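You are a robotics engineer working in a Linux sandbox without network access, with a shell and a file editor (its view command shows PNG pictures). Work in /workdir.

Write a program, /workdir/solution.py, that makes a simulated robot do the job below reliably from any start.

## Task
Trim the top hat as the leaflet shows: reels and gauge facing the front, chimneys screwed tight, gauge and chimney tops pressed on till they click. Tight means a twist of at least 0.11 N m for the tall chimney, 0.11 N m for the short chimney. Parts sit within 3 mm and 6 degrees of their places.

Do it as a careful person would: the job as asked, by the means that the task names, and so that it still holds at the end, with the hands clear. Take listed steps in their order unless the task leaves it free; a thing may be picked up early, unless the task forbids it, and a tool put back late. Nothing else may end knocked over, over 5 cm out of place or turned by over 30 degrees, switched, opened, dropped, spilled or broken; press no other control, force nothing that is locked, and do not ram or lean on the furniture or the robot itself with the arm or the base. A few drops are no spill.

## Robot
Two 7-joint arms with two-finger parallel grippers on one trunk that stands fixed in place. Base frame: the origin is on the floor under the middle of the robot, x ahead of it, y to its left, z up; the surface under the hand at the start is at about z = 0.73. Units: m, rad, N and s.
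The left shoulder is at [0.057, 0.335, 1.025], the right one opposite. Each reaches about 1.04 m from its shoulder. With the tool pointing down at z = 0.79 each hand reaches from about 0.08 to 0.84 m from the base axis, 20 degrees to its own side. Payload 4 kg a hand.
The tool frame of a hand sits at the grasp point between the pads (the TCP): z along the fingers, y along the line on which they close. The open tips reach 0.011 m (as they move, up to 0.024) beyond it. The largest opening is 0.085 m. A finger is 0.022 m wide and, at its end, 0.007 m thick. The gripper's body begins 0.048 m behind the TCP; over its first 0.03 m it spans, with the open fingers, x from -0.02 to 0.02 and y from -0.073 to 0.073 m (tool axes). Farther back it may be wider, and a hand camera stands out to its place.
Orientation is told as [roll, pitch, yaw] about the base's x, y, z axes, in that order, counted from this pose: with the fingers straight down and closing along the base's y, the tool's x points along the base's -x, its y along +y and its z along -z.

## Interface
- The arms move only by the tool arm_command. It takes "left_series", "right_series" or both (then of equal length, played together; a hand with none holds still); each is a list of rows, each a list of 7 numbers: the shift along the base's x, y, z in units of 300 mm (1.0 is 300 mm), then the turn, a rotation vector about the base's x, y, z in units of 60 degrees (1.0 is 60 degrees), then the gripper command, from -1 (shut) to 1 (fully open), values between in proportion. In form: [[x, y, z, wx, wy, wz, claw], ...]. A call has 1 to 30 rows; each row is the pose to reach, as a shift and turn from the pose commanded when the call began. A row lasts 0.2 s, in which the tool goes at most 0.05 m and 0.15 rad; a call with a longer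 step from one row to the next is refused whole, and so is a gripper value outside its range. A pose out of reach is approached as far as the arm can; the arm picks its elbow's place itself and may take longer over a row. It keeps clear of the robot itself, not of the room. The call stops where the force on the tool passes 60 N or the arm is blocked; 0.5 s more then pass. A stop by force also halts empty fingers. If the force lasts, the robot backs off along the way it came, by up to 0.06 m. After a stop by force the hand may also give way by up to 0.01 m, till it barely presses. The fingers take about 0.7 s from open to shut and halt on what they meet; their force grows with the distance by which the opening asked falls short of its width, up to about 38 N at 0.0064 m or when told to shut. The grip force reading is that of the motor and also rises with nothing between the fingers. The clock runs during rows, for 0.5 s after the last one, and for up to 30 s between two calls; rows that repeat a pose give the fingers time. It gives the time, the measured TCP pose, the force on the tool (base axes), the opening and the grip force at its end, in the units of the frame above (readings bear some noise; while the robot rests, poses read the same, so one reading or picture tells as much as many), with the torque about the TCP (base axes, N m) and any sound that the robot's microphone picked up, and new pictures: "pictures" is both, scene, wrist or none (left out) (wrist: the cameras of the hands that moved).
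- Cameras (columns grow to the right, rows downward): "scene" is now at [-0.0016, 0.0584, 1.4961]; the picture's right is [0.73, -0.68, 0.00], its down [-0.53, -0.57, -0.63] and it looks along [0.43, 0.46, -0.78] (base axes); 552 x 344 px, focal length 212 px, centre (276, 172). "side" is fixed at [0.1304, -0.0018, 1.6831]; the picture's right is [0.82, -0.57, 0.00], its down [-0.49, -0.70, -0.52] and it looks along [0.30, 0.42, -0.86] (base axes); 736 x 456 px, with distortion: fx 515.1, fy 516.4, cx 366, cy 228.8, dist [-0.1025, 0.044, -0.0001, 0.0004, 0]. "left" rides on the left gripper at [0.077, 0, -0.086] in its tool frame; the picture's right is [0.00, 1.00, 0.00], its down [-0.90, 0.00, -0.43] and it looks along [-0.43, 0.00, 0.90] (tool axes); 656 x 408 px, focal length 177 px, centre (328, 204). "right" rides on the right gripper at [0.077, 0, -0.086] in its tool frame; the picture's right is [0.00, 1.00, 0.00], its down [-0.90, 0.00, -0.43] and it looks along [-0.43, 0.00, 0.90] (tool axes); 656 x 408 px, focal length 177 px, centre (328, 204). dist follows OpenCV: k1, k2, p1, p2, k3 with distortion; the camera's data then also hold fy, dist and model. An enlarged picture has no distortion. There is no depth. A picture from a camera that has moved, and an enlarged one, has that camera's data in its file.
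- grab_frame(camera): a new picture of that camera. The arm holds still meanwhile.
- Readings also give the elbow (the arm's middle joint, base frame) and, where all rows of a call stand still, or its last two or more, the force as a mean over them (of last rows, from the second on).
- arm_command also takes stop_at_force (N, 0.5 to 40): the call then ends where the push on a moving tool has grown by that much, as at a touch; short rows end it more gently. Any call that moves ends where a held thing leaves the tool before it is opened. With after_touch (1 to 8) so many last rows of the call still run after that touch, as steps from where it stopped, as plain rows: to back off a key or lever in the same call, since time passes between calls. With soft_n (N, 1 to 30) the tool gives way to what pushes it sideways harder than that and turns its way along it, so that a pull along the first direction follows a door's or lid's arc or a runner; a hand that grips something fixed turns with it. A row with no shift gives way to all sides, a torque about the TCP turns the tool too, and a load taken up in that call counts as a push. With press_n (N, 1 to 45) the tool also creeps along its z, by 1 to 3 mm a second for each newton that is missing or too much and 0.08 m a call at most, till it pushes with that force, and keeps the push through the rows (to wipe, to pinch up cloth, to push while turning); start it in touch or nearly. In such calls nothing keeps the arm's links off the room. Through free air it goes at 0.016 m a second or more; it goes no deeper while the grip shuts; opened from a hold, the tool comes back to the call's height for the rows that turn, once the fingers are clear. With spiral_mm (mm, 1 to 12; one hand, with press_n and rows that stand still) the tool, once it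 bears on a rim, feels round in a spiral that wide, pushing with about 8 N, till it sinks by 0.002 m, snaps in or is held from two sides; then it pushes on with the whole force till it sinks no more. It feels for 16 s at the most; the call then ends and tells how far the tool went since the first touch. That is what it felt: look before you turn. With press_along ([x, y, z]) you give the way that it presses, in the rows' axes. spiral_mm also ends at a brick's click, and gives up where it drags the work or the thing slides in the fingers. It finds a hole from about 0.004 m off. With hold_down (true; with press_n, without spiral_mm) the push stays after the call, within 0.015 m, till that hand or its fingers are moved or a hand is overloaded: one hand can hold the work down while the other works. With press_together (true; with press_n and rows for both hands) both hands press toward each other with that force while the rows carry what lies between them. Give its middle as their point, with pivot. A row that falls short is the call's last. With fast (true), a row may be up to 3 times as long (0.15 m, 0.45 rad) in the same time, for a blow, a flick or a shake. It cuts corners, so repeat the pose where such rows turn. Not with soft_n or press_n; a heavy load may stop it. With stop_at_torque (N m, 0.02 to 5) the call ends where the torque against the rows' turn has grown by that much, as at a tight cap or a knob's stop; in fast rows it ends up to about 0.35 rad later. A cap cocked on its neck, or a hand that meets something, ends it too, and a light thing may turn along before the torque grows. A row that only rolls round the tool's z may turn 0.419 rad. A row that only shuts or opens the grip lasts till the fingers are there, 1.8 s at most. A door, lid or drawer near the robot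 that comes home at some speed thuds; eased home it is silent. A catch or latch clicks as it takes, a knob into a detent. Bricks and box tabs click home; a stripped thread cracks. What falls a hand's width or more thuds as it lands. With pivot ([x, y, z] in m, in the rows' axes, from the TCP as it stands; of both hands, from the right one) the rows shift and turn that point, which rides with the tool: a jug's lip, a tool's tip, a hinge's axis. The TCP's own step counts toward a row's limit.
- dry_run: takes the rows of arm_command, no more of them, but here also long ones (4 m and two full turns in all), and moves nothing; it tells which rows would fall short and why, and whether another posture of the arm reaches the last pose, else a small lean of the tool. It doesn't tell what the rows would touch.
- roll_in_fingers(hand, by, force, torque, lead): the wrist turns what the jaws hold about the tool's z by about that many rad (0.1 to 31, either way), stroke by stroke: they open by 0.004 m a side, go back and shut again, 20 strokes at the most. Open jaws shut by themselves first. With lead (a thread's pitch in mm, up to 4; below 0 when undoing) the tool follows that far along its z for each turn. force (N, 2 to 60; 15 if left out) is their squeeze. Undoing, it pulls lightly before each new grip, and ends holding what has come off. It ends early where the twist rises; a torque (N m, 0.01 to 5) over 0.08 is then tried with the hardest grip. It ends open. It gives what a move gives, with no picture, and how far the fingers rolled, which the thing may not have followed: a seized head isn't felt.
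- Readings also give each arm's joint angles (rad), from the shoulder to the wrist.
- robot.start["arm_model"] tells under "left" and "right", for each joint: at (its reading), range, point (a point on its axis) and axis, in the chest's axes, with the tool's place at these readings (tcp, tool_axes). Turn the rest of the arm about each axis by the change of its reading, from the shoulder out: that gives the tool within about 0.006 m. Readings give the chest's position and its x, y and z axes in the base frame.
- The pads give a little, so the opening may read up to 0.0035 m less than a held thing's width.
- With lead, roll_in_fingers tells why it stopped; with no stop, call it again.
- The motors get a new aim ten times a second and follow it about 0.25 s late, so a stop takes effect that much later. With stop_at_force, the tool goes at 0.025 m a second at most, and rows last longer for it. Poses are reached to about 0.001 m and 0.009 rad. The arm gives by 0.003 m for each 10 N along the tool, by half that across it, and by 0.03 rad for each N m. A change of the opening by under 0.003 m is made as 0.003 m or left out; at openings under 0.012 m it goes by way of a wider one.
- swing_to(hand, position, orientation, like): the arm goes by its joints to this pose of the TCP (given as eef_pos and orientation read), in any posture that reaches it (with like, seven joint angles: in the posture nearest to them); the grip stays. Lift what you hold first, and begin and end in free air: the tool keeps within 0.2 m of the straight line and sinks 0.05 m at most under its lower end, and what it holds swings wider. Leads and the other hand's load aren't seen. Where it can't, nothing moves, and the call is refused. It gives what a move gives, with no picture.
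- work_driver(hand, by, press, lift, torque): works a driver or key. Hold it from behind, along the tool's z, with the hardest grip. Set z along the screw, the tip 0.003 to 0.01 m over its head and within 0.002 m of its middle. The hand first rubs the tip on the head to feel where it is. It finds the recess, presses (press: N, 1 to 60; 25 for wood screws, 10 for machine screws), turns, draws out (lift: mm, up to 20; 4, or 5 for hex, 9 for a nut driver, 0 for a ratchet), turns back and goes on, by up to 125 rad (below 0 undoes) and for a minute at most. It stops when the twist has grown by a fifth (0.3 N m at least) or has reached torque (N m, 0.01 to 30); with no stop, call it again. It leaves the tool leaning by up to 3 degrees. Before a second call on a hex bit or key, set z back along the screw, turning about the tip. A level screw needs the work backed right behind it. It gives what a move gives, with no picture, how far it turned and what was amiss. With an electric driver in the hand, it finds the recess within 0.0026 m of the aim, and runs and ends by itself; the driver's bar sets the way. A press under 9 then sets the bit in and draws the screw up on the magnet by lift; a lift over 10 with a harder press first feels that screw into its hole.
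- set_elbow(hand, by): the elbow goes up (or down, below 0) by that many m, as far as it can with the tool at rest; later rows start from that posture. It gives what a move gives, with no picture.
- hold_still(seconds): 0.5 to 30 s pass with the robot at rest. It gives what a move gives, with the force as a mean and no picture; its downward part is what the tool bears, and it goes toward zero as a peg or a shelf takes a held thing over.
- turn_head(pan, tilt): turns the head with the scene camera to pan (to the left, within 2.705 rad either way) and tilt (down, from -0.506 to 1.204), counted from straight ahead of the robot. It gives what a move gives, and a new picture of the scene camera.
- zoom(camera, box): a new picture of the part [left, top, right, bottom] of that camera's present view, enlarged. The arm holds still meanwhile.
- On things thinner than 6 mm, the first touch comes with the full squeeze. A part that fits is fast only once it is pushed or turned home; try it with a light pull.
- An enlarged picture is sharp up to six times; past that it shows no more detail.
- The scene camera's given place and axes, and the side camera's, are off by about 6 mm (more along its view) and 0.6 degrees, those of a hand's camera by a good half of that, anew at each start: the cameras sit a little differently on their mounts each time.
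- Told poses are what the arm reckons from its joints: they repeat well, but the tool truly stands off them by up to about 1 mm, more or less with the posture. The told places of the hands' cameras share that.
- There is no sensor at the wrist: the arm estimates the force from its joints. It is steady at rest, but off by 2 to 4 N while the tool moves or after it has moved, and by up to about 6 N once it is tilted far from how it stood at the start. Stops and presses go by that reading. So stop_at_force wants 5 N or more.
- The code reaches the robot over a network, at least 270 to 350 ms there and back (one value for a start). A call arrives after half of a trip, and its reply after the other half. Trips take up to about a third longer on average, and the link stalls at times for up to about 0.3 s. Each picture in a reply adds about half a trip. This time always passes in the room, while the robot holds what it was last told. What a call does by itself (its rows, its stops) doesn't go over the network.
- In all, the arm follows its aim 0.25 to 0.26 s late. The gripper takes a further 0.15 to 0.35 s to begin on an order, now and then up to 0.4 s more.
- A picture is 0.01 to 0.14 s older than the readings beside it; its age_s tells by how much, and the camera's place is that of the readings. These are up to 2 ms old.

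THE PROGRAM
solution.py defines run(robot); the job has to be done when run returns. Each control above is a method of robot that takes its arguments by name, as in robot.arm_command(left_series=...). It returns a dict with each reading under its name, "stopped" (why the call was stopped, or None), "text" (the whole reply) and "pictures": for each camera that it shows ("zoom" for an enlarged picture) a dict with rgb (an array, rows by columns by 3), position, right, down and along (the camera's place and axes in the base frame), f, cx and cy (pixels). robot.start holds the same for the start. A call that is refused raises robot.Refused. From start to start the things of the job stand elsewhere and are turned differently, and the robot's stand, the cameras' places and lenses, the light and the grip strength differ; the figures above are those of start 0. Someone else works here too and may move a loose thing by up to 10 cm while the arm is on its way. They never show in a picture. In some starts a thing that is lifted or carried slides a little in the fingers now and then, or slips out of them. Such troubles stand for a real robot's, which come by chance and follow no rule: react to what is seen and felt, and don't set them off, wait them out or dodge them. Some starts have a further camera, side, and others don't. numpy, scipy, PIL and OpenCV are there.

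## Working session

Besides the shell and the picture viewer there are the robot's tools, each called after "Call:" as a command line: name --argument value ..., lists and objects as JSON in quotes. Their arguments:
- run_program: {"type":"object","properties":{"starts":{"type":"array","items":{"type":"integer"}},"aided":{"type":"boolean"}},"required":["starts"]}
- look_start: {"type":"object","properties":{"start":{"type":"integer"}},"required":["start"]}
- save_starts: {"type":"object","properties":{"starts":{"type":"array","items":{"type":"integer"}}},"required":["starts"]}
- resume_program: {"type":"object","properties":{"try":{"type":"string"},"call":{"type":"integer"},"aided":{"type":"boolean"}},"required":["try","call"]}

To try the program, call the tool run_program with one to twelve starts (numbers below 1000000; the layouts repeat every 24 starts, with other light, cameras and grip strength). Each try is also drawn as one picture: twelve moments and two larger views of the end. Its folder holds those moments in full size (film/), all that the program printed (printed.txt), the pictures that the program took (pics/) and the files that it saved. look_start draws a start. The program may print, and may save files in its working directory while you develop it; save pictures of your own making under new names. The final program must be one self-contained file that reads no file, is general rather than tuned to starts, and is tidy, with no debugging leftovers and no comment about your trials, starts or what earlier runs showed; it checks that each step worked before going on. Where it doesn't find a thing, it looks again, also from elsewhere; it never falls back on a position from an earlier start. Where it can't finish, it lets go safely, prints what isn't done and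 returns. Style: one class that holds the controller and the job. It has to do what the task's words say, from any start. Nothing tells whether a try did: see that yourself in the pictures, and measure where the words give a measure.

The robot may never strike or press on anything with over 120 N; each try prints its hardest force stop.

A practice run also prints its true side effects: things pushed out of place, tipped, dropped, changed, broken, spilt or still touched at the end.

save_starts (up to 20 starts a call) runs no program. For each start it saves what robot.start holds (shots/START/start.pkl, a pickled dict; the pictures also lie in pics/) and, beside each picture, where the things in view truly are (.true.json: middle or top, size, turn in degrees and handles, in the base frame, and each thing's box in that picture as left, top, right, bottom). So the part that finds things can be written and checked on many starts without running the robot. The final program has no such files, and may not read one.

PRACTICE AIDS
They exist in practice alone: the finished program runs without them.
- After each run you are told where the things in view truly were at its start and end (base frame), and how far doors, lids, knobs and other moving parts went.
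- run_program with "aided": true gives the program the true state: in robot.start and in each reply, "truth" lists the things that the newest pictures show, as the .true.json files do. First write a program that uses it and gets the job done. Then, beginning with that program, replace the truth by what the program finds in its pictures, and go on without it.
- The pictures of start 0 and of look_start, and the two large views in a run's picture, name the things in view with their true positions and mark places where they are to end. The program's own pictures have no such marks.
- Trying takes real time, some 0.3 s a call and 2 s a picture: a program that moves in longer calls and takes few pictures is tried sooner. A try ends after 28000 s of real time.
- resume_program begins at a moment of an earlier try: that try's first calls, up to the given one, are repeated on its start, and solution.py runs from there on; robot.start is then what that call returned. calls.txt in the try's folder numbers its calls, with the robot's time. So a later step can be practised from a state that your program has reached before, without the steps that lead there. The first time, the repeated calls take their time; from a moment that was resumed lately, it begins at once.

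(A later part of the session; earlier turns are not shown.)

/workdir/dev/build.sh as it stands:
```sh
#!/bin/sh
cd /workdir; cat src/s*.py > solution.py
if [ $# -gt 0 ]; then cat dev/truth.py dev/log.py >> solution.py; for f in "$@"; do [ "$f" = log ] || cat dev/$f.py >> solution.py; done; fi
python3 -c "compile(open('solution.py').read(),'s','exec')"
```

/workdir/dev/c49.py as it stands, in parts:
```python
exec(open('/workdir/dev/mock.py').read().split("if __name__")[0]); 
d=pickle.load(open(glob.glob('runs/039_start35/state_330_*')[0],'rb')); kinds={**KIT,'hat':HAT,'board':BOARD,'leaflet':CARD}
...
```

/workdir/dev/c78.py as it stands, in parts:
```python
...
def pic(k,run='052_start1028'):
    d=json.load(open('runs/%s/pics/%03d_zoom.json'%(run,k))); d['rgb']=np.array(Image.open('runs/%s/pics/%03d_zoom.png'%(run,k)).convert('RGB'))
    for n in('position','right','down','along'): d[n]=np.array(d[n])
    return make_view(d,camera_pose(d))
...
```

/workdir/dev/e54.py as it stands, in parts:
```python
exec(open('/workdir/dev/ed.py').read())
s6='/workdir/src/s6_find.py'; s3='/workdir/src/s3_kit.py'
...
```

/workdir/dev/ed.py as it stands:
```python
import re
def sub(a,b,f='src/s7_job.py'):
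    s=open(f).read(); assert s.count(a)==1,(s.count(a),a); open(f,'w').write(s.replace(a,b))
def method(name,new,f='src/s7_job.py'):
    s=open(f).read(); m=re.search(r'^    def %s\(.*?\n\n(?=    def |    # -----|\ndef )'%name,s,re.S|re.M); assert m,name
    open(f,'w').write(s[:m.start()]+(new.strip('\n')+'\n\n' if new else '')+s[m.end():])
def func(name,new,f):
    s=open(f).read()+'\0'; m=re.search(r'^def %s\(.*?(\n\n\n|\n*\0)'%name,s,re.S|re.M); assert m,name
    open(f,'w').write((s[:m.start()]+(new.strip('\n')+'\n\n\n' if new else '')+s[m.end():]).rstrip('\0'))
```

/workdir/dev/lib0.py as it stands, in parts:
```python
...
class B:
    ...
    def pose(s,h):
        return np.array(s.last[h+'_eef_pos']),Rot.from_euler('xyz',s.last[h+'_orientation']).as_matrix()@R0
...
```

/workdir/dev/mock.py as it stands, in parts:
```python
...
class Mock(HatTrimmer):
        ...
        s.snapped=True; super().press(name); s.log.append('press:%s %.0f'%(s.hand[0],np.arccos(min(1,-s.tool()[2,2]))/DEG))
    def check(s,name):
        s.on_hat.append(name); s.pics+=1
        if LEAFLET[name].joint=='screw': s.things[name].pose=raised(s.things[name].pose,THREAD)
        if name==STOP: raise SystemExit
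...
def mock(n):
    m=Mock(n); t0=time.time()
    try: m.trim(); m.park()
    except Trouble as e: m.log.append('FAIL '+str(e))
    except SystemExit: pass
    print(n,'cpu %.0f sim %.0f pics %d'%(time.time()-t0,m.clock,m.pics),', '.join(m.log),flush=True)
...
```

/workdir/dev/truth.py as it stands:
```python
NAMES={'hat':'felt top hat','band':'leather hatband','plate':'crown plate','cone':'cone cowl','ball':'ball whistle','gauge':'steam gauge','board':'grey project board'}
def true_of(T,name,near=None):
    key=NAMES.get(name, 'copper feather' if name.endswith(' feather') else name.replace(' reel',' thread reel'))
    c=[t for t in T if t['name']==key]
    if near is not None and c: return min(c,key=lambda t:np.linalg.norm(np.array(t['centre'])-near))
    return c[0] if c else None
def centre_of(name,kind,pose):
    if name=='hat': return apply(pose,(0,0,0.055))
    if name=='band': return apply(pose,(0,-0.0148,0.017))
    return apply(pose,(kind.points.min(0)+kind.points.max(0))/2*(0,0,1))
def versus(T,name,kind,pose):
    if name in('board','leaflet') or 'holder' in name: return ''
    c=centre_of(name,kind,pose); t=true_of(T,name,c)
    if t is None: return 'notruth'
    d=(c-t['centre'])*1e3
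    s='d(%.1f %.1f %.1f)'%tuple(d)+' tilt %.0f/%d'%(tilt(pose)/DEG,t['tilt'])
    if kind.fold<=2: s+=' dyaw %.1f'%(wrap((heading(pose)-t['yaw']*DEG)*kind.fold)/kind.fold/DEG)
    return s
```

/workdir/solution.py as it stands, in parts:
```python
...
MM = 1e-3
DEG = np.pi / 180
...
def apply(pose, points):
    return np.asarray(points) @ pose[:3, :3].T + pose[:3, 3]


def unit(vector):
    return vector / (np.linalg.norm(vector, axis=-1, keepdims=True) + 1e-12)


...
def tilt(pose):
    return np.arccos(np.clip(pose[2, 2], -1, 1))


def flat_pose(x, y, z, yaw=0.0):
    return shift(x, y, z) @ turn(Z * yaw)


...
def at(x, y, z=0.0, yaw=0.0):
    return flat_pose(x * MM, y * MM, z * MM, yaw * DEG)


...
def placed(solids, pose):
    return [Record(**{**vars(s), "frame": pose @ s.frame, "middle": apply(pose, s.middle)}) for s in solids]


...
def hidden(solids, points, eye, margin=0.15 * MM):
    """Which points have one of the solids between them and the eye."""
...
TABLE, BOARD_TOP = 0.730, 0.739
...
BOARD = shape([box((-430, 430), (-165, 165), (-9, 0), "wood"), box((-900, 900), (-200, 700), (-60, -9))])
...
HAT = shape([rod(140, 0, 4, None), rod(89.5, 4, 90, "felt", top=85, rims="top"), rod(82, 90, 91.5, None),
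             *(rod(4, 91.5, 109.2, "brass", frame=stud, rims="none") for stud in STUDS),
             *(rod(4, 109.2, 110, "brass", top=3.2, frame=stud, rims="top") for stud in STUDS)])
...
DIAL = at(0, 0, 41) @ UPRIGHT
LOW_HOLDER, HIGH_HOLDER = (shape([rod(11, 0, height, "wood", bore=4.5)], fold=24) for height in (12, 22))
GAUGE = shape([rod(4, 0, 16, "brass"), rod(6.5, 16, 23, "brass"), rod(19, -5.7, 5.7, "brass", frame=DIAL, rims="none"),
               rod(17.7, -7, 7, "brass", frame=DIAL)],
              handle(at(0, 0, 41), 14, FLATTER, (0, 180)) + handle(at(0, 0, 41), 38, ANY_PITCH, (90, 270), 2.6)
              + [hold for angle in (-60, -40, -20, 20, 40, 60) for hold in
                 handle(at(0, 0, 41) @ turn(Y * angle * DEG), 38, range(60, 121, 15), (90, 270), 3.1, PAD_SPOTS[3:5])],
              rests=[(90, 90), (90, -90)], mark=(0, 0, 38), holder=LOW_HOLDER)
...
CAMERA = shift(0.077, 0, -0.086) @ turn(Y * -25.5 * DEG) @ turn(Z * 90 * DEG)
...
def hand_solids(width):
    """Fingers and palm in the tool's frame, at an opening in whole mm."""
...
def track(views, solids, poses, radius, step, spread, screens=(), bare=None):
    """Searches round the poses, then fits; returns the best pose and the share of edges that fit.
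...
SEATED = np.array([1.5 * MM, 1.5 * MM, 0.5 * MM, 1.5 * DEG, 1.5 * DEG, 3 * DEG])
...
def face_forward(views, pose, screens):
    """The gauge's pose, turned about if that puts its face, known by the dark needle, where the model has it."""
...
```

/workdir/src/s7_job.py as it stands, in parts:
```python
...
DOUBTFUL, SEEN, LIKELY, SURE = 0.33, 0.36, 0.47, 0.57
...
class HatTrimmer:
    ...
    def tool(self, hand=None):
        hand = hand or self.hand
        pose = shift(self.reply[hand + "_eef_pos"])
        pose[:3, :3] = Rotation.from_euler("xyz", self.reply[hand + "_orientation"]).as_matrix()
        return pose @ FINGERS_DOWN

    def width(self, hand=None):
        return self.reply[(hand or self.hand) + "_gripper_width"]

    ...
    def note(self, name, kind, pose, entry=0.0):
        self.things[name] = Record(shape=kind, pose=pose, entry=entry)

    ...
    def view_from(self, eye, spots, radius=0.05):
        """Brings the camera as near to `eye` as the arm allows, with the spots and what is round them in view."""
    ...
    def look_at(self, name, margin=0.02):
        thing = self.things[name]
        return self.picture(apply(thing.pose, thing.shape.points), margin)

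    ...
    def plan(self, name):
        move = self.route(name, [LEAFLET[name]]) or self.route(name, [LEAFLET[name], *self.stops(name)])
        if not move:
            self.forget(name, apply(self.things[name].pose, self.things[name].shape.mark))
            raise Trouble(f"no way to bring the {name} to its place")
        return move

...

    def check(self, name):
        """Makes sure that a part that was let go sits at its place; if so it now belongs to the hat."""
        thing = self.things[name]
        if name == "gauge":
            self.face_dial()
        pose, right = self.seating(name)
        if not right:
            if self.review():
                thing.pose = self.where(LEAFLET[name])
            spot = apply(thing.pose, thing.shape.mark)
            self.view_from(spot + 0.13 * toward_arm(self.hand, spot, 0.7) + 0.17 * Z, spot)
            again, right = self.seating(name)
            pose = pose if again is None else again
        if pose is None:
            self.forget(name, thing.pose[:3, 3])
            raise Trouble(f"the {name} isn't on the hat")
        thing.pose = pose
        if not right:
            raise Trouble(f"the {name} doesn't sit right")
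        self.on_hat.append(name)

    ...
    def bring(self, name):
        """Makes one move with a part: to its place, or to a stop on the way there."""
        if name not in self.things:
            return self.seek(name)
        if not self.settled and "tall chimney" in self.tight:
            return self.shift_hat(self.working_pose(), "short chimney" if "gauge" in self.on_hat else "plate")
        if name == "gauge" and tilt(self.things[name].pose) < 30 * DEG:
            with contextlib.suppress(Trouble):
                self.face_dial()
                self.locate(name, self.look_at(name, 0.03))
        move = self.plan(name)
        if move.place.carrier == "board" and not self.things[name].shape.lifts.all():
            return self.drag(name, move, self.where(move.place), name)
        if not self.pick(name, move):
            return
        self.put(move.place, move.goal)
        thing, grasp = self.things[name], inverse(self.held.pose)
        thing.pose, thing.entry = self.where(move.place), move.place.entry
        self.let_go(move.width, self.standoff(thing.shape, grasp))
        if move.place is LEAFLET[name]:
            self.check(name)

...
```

View /workdir/dev/a.png

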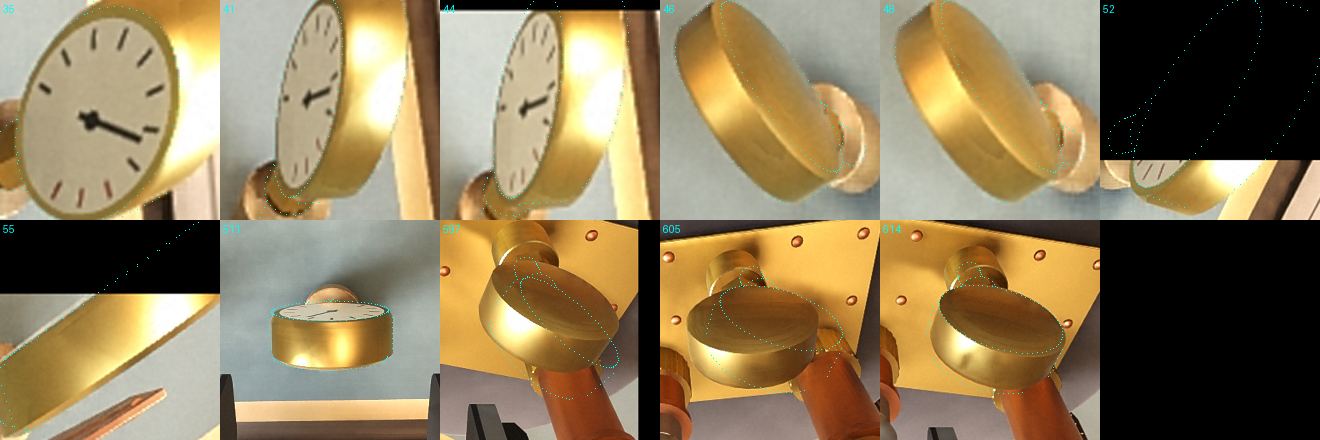

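```bash
cd /workdir; cp src_bak51/s7_job.py src/s7_job.py; python3 - <<'E'
exec(open('/workdir/dev/ed.py').read())
sub('''    def check(self, name):
''','''    def dial_reversed(self):
        """Looks squarely at the near side of the upright gauge; tells whether its face was taken for its back."""
        gauge, screens = self.things["gauge"], self.screens("gauge")
        spot = apply(gauge.pose, GAUGE.mark)
        side = gauge.pose[:3, 1] * np.copysign(1, -gauge.pose[:2, 1] @ spot[:2])
        self.view_from(spot + 0.14 * side + 0.17 * Z, spot)
        views = [self.look_at("gauge", 0.03)]
        seen, share = track(views, GAUGE.solids, [gauge.pose], 5 * MM, 1.5 * MM, SEATED, screens)
        if share < SEEN or face_forward(views, seen, screens) is seen:
            return False
        gauge.pose = gauge.pose @ at(0, 0, 0, 180)
        return True

    def check(self, name):
''')
sub('''        thing.pose = pose
        if not right:
''','''        thing.pose = pose
        if not right or name == "gauge" and self.dial_reversed():
''')
sub('''        move = self.plan(name)
''','''        if name == "gauge" and tilt(self.things[name].pose) < 30 * DEG:
            with contextlib.suppress(Trouble):
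                self.dial_reversed()
        move = self.plan(name)
''')
E
sh dev/build.sh; diff dev/sol_051.py solution.py | grep -c '^[<>]'; awk 'length>120' solution.py
python3 - <<'E'
s=open('/workdir/dev/mock.py').read()
if 'dial_reversed' not in s:
    s=s.replace("""    def check(s,name):
""","""    def dial_reversed(s):
        global track
        t=track; track=lambda v,so,p,*a:(p[0],0)
        try: super().dial_reversed()
        finally: track=t
        P=s.things['gauge'].pose; e=(s.tool()@CAMERA)[:3,3]; d=apply(P,DIAL[:3,3])
        s.log.append('DIAL facing %.2f dist %.2f hid %d'%(unit(d-e)@P[:3,1],np.linalg.norm(d-e),hidden(s.screens('gauge')+placed(hand_solids(round(s.width()/MM)),s.tool()),d[None],e)[0]))
    def look_in_hand(s,pushed=False): pass
    def check(s,name):
        if name=='gauge': s.dial_reversed()
""")
    open('/workdir/dev/mock.py','w').write(s)
E
printf "0\n1\n3\n7\n8\n10\n" | OMP_NUM_THREADS=1 timeout 100 xargs -P2 -n1 python3 dev/mock.py | sed 's/.*ball/ball/' | cut -c1-330
cat >> dev/c78.py <<'E'
s=object.__new__(HatTrimmer); s.held=None; s.view_from=lambda *a:None
for k,P in [(35,A),(46,A)]:
  for flip in (0,180):
    s.things={}; H=flat_pose(.742,-.035,BOARD_TOP,-135*DEG); s.note('board',BOARD,H); s.note('hat',HAT,H); s.note('gauge',GAUGE,P@at(0,0,0,flip)); s.note('gauge holder',LOW_HOLDER,P); s.look_at=lambda *a:pic(k)
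    print(k,flip,s.dial_reversed())
E
OMP_NUM_THREADS=1 python3 dev/c78.py | tail -4
```

```text
29
ball:l 0/0, press:l 0, DIAL facing 0.25 dist 0.24 hid 0, gaue:l 0/0, DIAL facing 0.64 dist 0.22 hid 0, press:l 0, rigr:l 0/0, lefr:l 10/10v
ball:l 0/0, press:l 0, DIAL facing 0.18 dist 0.24 hid 0, gaue:l 0/0, DIAL facing 0.64 dist 0.22 hid 0, press:l 0, rigr:l 0/0, lefr:l 10/10v
ball:r 15/15, press:r 10, DIAL facing 0.60 dist 0.31 hid 0, gaue:r 10/10, DIAL facing 0.64 dist 0.22 hid 0, press:r 10, rigr:r 10/10, lefr:r 0/0(stop w2), lefr:l 40/40, slid:r 15
ball:l 0/0, press:l 0, DIAL facing 0.06 dist 0.23 hid 0, gaue:l 0/0, DIAL facing 0.64 dist 0.22 hid 0, press:l 0, rigr:l 0/0, lefr:l 10/10v
ball:l 15/15, press:l 20, DIAL facing 0.80 dist 0.36 hid 0, gaue:r 20/20, DIAL facing 0.64 dist 0.22 hid 0, press:l 10, rigr:r 20/20, lefr:r 0/0(stop w2), lefr:l 40/40, slid:l 30
ball:r 15/15, press:r 20, DIAL facing 0.60 dist 0.33 hid 0, gaue:r 20/20, DIAL facing 0.64 dist 0.22 hid 0, press:l 10, rigr:r 20/20, lefr:r 0/0(stop w2), lefr:l 40/40, slid:l 30
35 0 False
35 180 True
46 0 False
46 180 True
```

```bash
cd /workdir; python3 - <<'E'
exec(open('/workdir/dev/ed.py').read())
sub('''        """Looks squarely at the near side of the upright gauge; tells whether its face was taken for its back."""
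''','''        """Looks squarely at one side of the upright gauge; tells whether its face was taken for its back."""
''')
sub('''        side = gauge.pose[:3, 1] * np.copysign(1, -gauge.pose[:2, 1] @ spot[:2])
        self.view_from(spot + 0.14 * side + 0.17 * Z, spot)
''','''        for side in sorted((gauge.pose[:3, 1], -gauge.pose[:3, 1]), key=lambda side: side[:2] @ spot[:2]):
            self.view_from(spot + 0.14 * side + 0.17 * Z, spot)
            if unit((self.tool() @ CAMERA)[:3, 3] - spot) @ side > 0.4:
                break
''')
E
sh dev/build.sh; awk 'length>120' solution.py; cp -r src src_bak53; printf "0\n7\n" | OMP_NUM_THREADS=1 timeout 40 xargs -P2 -n1 python3 dev/mock.py | sed 's/.*ball/ball/' | cut -c1-330; grep -c "truth\|pickle" solution.py
```

```text
ball:l 0/0, press:l 0, DIAL facing 0.25 dist 0.24 hid 0, gaue:l 0/0, DIAL facing 0.64 dist 0.22 hid 0, press:l 0, rigr:l 0/0, lefr:l 10/10v
ball:l 0/0, press:l 0, DIAL facing 0.05 dist 0.23 hid 0, gaue:l 0/0, DIAL facing 0.64 dist 0.22 hid 0, press:l 0, rigr:l 0/0, lefr:l 10/10v
0
```

```bash
cd /workdir; python3 - <<'E'
exec(open('/workdir/dev/ed.py').read())
sub('''            self.view_from(spot + 0.14 * side + 0.17 * Z, spot)
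            if unit(''','''            self.view_from(spot * (1, 1, 0) + 0.15 * side + (BOARD_TOP + 0.3) * Z, spot)
            if unit(''')
E
sh dev/build.sh; awk 'length>120' solution.py; rm -rf src_bak53; cp -r src src_bak53; printf "0\n7\n8\n3\n" | OMP_NUM_THREADS=1 timeout 45 xargs -P4 -n1 python3 dev/mock.py | sed 's/.*ball/ball/' | cut -c1-200
```

```text
ball:l 0/0, press:l 0, DIAL facing 0.50 dist 0.30 hid 0, gaue:l 0/0, DIAL facing 0.68 dist 0.22 hid 0, press:l 0, rigr:l 0/0, lefr:l 10/10v
ball:r 15/15, press:r 10, DIAL facing 0.50 dist 0.30 hid 0, gaue:r 10/10, DIAL facing 0.68 dist 0.22 hid 0, press:r 10, rigr:r 10/10, lefr:r 0/0(stop w2), lefr:l 40/40, slid:r 15
ball:l 15/15, press:l 20, DIAL facing 0.50 dist 0.30 hid 0, gaue:r 20/20, DIAL facing 0.68 dist 0.22 hid 0, press:l 10, rigr:r 20/20, lefr:r 0/0(stop w2), lefr:l 40/40, slid:l 30
ball:l 0/0, press:l 0, DIAL facing 0.50 dist 0.30 hid 0, gaue:l 0/0, DIAL facing 0.68 dist 0.22 hid 0, press:l 0, rigr:l 0/0, lefr:l 10/10v
```

Call:
run_program --starts '[1056,1063,1070,1077,1084,1091]' --aided false

```text
start 1056: the program ran to its end; ended at 927 s after 415 calls; force stops 0; side effects: none; picture: runs/053_start1056/film.png
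truly, at the start (base frame, m): felt top hat middle [0.45, 0.5, 0.794], turned -90.0 degrees; leather hatband middle [0.45, 0.874, 0.756], turned 45.0 degrees; red thread reel middle [0.306, 0.231, 0.757], turned -172.0 degrees; yellow thread reel middle [0.325, 0.35, 0.757], turned -90.0 degrees; green thread reel middle [0.33, 0.17, 0.757], turned -90.0 degrees; blue thread reel middle [0.308, 0.3, 0.757], turned -67.0 degrees; purple thread reel middle [0.385, 0.195, 0.757], turned -90.0 degrees; copper feather middle [0.575, 0.245, 0.8], turned -90.0 degrees; copper feather middle [0.575, 0.185, 0.8], turned -90.0 degrees; crown plate middle [0.476, 0.275, 0.748], turned -90.0 degrees; tall chimney middle [0.51, 0.175, 0.773], turned -90.0 degrees; cone cowl middle [0.481, 0.114, 0.751], turned -6.0 degrees; short chimney middle [0.445, 0.175, 0.762], turned -90.0 degrees; ball whistle middle [0.266, 0.521, 0.743], turned -118.0 degrees; steam gauge middle [0.57, 0.32, 0.769], turned -90.0 degrees; grey project board middle [0.45, 0.5, 0.746], turned -90.0 degrees
truly, at the end (base frame, m): felt top hat middle [0.454, 0.502, 0.794], turned -93.0 degrees; leather hatband middle [0.438, 0.503, 0.76], turned -93.0 degrees; red thread reel middle [0.388, 0.595, 0.764], turned -92.0 degrees; yellow thread reel middle [0.354, 0.558, 0.764], turned -1.0 degrees; green thread reel middle [0.339, 0.509, 0.764], turned 1.0 degrees; blue thread reel middle [0.348, 0.459, 0.764], turned -15.0 degrees; purple thread reel middle [0.378, 0.418, 0.764], turned -132.0 degrees; copper feather middle [0.511, 0.419, 0.809], turned 34.0 degrees; copper feather middle [0.52, 0.578, 0.809], turned -41.0 degrees; crown plate middle [0.451, 0.503, 0.84], turned -93.0 degrees; tall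 chimney middle [0.472, 0.535, 0.868], turned -81.0 degrees; cone cowl middle [0.472, 0.535, 0.904], turned 66.0 degrees; short chimney middle [0.469, 0.468, 0.857], turned -81.0 degrees; ball whistle middle [0.469, 0.468, 0.883], turned -136.0 degrees; steam gauge middle [0.429, 0.504, 0.864], turned -93.0 degrees; grey project board middle [0.45, 0.5, 0.746], turned -90.0 degrees
The hat is trimmed.

start 1063: the program ran to its end; ended at 1142 s after 480 calls; force stops 0; side effects: none; picture: runs/053_start1063/film.png
truly, at the start (base frame, m): felt top hat middle [0.4, 0.55, 0.794], turned -90.0 degrees; leather hatband middle [0.332, 0.873, 0.756], turned -140.0 degrees; red thread reel middle [0.275, 0.28, 0.757], turned -90.0 degrees; yellow thread reel middle [0.275, 0.4, 0.757], turned -90.0 degrees; green thread reel middle [0.27, 0.235, 0.757], turned 42.0 degrees; blue thread reel middle [0.275, 0.34, 0.757], turned -90.0 degrees; purple thread reel middle [0.345, 0.232, 0.757], turned -31.0 degrees; copper feather middle [0.525, 0.295, 0.8], turned -90.0 degrees; copper feather middle [0.525, 0.235, 0.8], turned -90.0 degrees; crown plate middle [0.458, 0.136, 0.748], turned -158.0 degrees; tall chimney middle [0.46, 0.225, 0.773], turned -90.0 degrees; cone cowl middle [0.222, 0.29, 0.742], turned 104.0 degrees; short chimney middle [0.395, 0.225, 0.762], turned -90.0 degrees; ball whistle middle [0.598, 0.211, 0.743], turned -106.0 degrees; steam gauge middle [0.52, 0.37, 0.769], turned -90.0 degrees; grey project board middle [0.4, 0.55, 0.746], turned -90.0 degrees
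truly, at the end (base frame, m): felt top hat middle [0.4, 0.551, 0.794], turned -93.0 degrees; leather hatband middle [0.384, 0.553, 0.76], turned -93.0 degrees; red thread reel middle [0.333, 0.645, 0.764], turned 0.0 degrees; yellow thread reel middle [0.3, 0.607, 0.764], turned 16.0 degrees; green thread reel middle [0.286, 0.558, 0.764], turned -172.0 degrees; blue thread reel middle [0.295, 0.508, 0.764], turned 61.0 degrees; purple thread reel middle [0.325, 0.467, 0.764], turned -87.0 degrees; copper feather middle [0.525, 0.295, 0.8], turned -90.0 degrees; copper feather middle [0.526, 0.238, 0.8], turned -90.0 degrees; crown plate middle [0.397, 0.552, 0.84], turned -93.0 degrees; tall chimney middle [0.418, 0.584, 0.868], turned -67.0 degrees; cone cowl middle [0.418, 0.584, 0.904], turned -78.0 degrees; short chimney middle [0.415, 0.516, 0.857], turned -63.0 degrees; ball whistle middle [0.524, 0.172, 0.749], turned -86.0 degrees; steam gauge middle [0.52, 0.37, 0.769], turned -90.0 degrees; grey project board middle [0.4, 0.55, 0.746], turned -90.0 degrees
Stopped: the fingers didn't get hold of the ball.
Not done: ball, gauge, right feather, left feather.

start 1070: the program ran to its end; ended at 1070 s after 441 calls; force stops 0; side effects: none; picture: runs/053_start1070/film.png
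truly, at the start (base frame, m): felt top hat middle [0.751, 0.14, 0.794], turned -135.0 degrees; leather hatband middle [1.029, 0.392, 0.756], turned 157.0 degrees; red thread reel middle [0.471, 0.039, 0.757], turned -135.0 degrees; yellow thread reel middle [0.556, 0.123, 0.757], turned -135.0 degrees; green thread reel middle [0.432, -0.007, 0.757], turned -135.0 degrees; blue thread reel middle [0.514, 0.081, 0.757], turned -135.0 degrees; purple thread reel middle [0.505, -0.024, 0.757], turned -92.0 degrees; copper feather middle [0.657, -0.128, 0.8], turned -135.0 degrees; copper feather middle [0.615, -0.171, 0.8], turned -135.0 degrees; crown plate middle [0.609, -0.037, 0.748], turned -135.0 degrees; tall chimney middle [0.562, -0.131, 0.773], turned -135.0 degrees; cone cowl middle [0.516, -0.182, 0.751], turned -100.0 degrees; short chimney middle [0.516, -0.085, 0.762], turned -135.0 degrees; ball whistle middle [0.589, -0.241, 0.752], turned -59.0 degrees; steam gauge middle [0.679, -0.076, 0.746], turned -173.0 degrees
truly, at the end (base frame, m): felt top hat middle [0.749, 0.14, 0.794], turned -111.0 degrees; leather hatband middle [0.734, 0.145, 0.76], turned -112.0 degrees; red thread reel middle [0.717, 0.248, 0.764], turned -119.0 degrees; yellow thread reel middle [0.672, 0.223, 0.764], turned -127.0 degrees; green thread reel middle [0.643, 0.182, 0.764], turned -68.0 degrees; blue thread reel middle [0.634, 0.132, 0.764], turned -55.0 degrees; purple thread reel middle [0.649, 0.083, 0.764], turned 12.0 degrees; copper feather middle [0.657, -0.128, 0.8], turned -135.0 degrees; copper feather middle [0.615, -0.171, 0.8], turned -135.0 degrees; crown plate middle [0.745, 0.143, 0.84], turned -112.0 degrees; tall chimney middle [0.776, 0.166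, 0.868], turned -88.0 degrees; cone cowl middle [0.776, 0.166, 0.904], turned -57.0 degrees; short chimney middle [0.751, 0.102, 0.857], turned -118.0 degrees; ball whistle middle [0.751, 0.102, 0.883], turned -38.0 degrees; steam gauge middle [0.679, -0.076, 0.746], turned -173.0 degrees
Stopped: no way to bring the gauge to its place.
Not done: gauge, right feather, left feather.

start 1077: the program ran to its end; ended at 1222 s after 521 calls; force stops 1, the hardest at 66 N; side effects: none; picture: runs/053_start1077/film.png
truly, at the start (base frame, m): felt top hat middle [0.384, 0.602, 0.794], turned -91.0 degrees; leather hatband middle [0.319, 0.903, 0.756], turned 65.0 degrees; red thread reel middle [0.256, 0.334, 0.757], turned -91.0 degrees; yellow thread reel middle [0.257, 0.454, 0.757], turned -91.0 degrees; green thread reel middle [0.26, 0.274, 0.757], turned -91.0 degrees; blue thread reel middle [0.27, 0.397, 0.757], turned -3.0 degrees; purple thread reel middle [0.299, 0.317, 0.757], turned 75.0 degrees; copper feather middle [0.506, 0.346, 0.8], turned -91.0 degrees; copper feather middle [0.505, 0.286, 0.8], turned -91.0 degrees; crown plate middle [0.407, 0.377, 0.748], turned -91.0 degrees; tall chimney middle [0.434, 0.287, 0.752], turned -41.0 degrees; cone cowl middle [0.502, 0.202, 0.751], turned -42.0 degrees; short chimney middle [0.375, 0.278, 0.762], turned -91.0 degrees; ball whistle middle [0.251, 0.175, 0.752], turned -120.0 degrees; steam gauge middle [0.502, 0.421, 0.769], turned -91.0 degrees; grey project board middle [0.384, 0.602, 0.746], turned -91.0 degrees
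truly, at the end (base frame, m): felt top hat middle [0.386, 0.603, 0.793], turned -90.0 degrees; leather hatband middle [0.37, 0.603, 0.76], turned -89.0 degrees; red thread reel middle [0.313, 0.692, 0.764], turned 24.0 degrees; yellow thread reel middle [0.282, 0.651, 0.764], turned 4.0 degrees; green thread reel middle [0.271, 0.602, 0.764], turned 89.0 degrees; blue thread reel middle [0.283, 0.553, 0.764], turned 127.0 degrees; purple thread reel middle [0.316, 0.513, 0.764], turned 27.0 degrees; copper feather middle [0.446, 0.684, 0.809], turned 143.0 degrees; copper feather middle [0.448, 0.525, 0.809], turned 39.0 degrees; crown plate middle [0.383, 0.603, 0.839], turned -90.0 degrees; tall chimney middle [0.402, 0.637, 0.867], turned -27.0 degrees; cone cowl middle [0.402, 0.637, 0.903], turned 9.0 degrees; short chimney middle [0.402, 0.569, 0.856], turned 175.0 degrees; ball whistle middle [0.402, 0.569, 0.882], turned 65.0 degrees; steam gauge middle [0.361, 0.602, 0.863], turned -89.0 degrees; grey project board middle [0.383, 0.603, 0.746], turned -91.0 degrees
The hat is trimmed.

start 1084: the program ran to its end; ended at 2863 s after 1017 calls; force stops 0; side effects: none; picture: runs/053_start1084/film.png
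truly, at the start (base frame, m): felt top hat middle [0.788, 0.091, 0.794], turned -135.0 degrees; leather hatband middle [1.019, 0.316, 0.756], turned -16.0 degrees; red thread reel middle [0.51, -0.013, 0.757], turned -135.0 degrees; yellow thread reel middle [0.594, 0.072, 0.757], turned -135.0 degrees; green thread reel middle [0.486, -0.06, 0.757], turned -125.0 degrees; blue thread reel middle [0.552, 0.03, 0.757], turned -135.0 degrees; purple thread reel middle [0.522, -0.089, 0.757], turned 52.0 degrees; copper feather middle [0.698, -0.178, 0.8], turned -135.0 degrees; copper feather middle [0.656, -0.221, 0.8], turned -135.0 degrees; crown plate middle [0.649, -0.087, 0.748], turned -135.0 degrees; tall chimney middle [0.603, -0.182, 0.773], turned -135.0 degrees; cone cowl middle [0.504, -0.209, 0.751], turned -16.0 degrees; short chimney middle [0.557, -0.137, 0.762], turned -135.0 degrees; ball whistle middle [0.499, -0.126, 0.752], turned -136.0 degrees; steam gauge middle [0.748, -0.121, 0.769], turned -135.0 degrees
truly, at the end (base frame, m): felt top hat middle [0.817, 0.133, 0.793], turned -112.0 degrees; leather hatband middle [0.802, 0.138, 0.76], turned -111.0 degrees; red thread reel middle [0.782, 0.24, 0.764], turned -86.0 degrees; yellow thread reel middle [0.738, 0.215, 0.764], turned -106.0 degrees; green thread reel middle [0.71, 0.172, 0.764], turned -76.0 degrees; blue thread reel middle [0.703, 0.122, 0.764], turned -69.0 degrees; purple thread reel middle [0.719, 0.074, 0.764], turned 157.0 degrees; copper feather middle [0.734, -0.135, 0.8], turned -158.0 degrees; copper feather middle [0.692, -0.179, 0.8], turned -130.0 degrees; crown plate middle [0.814, 0.134, 0.839], turned -112.0 degrees; tall chimney middle [0.845, 0.158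, 0.867], turned 109.0 degrees; cone cowl middle [0.845, 0.158, 0.903], turned 17.0 degrees; short chimney middle [0.82, 0.095, 0.856], turned 143.0 degrees; ball whistle middle [0.82, 0.095, 0.882], turned -83.0 degrees; steam gauge middle [0.808, 0.138, 0.854], turned -83.0 degrees
Stopped: the gauge is nowhere to be seen.
Not done: gauge, right feather, left feather.

start 1091: the program ran to its end; ended at 1019 s after 444 calls; force stops 0; side effects: none; picture: runs/053_start1091/film.png
truly, at the start (base frame, m): felt top hat middle [0.39, 0.605, 0.794], turned -89.0 degrees; leather hatband middle [0.396, 0.965, 0.756], turned -41.0 degrees; red thread reel middle [0.268, 0.334, 0.757], turned -89.0 degrees; yellow thread reel middle [0.267, 0.454, 0.757], turned -89.0 degrees; green thread reel middle [0.274, 0.274, 0.757], turned -89.0 degrees; blue thread reel middle [0.268, 0.394, 0.757], turned -89.0 degrees; purple thread reel middle [0.329, 0.3, 0.757], turned -89.0 degrees; copper feather middle [0.518, 0.352, 0.8], turned -89.0 degrees; copper feather middle [0.519, 0.292, 0.8], turned -89.0 degrees; crown plate middle [0.419, 0.381, 0.748], turned -89.0 degrees; tall chimney middle [0.454, 0.281, 0.773], turned -89.0 degrees; cone cowl middle [0.348, 0.212, 0.751], turned 71.0 degrees; short chimney middle [0.404, 0.27, 0.752], turned 117.0 degrees; ball whistle middle [0.669, 0.298, 0.743], turned -79.0 degrees; steam gauge middle [0.494, 0.404, 0.746], turned -115.0 degrees; grey project board middle [0.39, 0.605, 0.746], turned -89.0 degrees
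truly, at the end (base frame, m): felt top hat middle [0.392, 0.606, 0.794], turned -92.0 degrees; leather hatband middle [0.377, 0.606, 0.76], turned -93.0 degrees; red thread reel middle [0.326, 0.698, 0.764], turned 21.0 degrees; yellow thread reel middle [0.292, 0.66, 0.764], turned -12.0 degrees; green thread reel middle [0.278, 0.611, 0.764], turned 71.0 degrees; blue thread reel middle [0.287, 0.561, 0.764], turned 40.0 degrees; purple thread reel middle [0.316, 0.52, 0.764], turned 18.0 degrees; copper feather middle [0.458, 0.681, 0.809], turned 140.0 degrees; copper feather middle [0.449, 0.522, 0.809], turned 36.0 degrees; crown plate middle [0.388, 0.607, 0.84], turned -93.0 degrees; tall chimney middle [0.409, 0.639, 0.868], turned -66.0 degrees; cone cowl middle [0.409, 0.639, 0.904], turned 146.0 degrees; short chimney middle [0.407, 0.571, 0.857], turned -36.0 degrees; ball whistle middle [0.407, 0.571, 0.883], turned -50.0 degrees; steam gauge middle [0.366, 0.608, 0.864], turned -88.0 degrees; grey project board middle [0.39, 0.605, 0.746], turned -89.0 degrees
The hat is trimmed.
```

```bash
cd /workdir; cmp solution.py runs/053_start1091/solution.py && echo same as tested
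```

```text
same as tested
```

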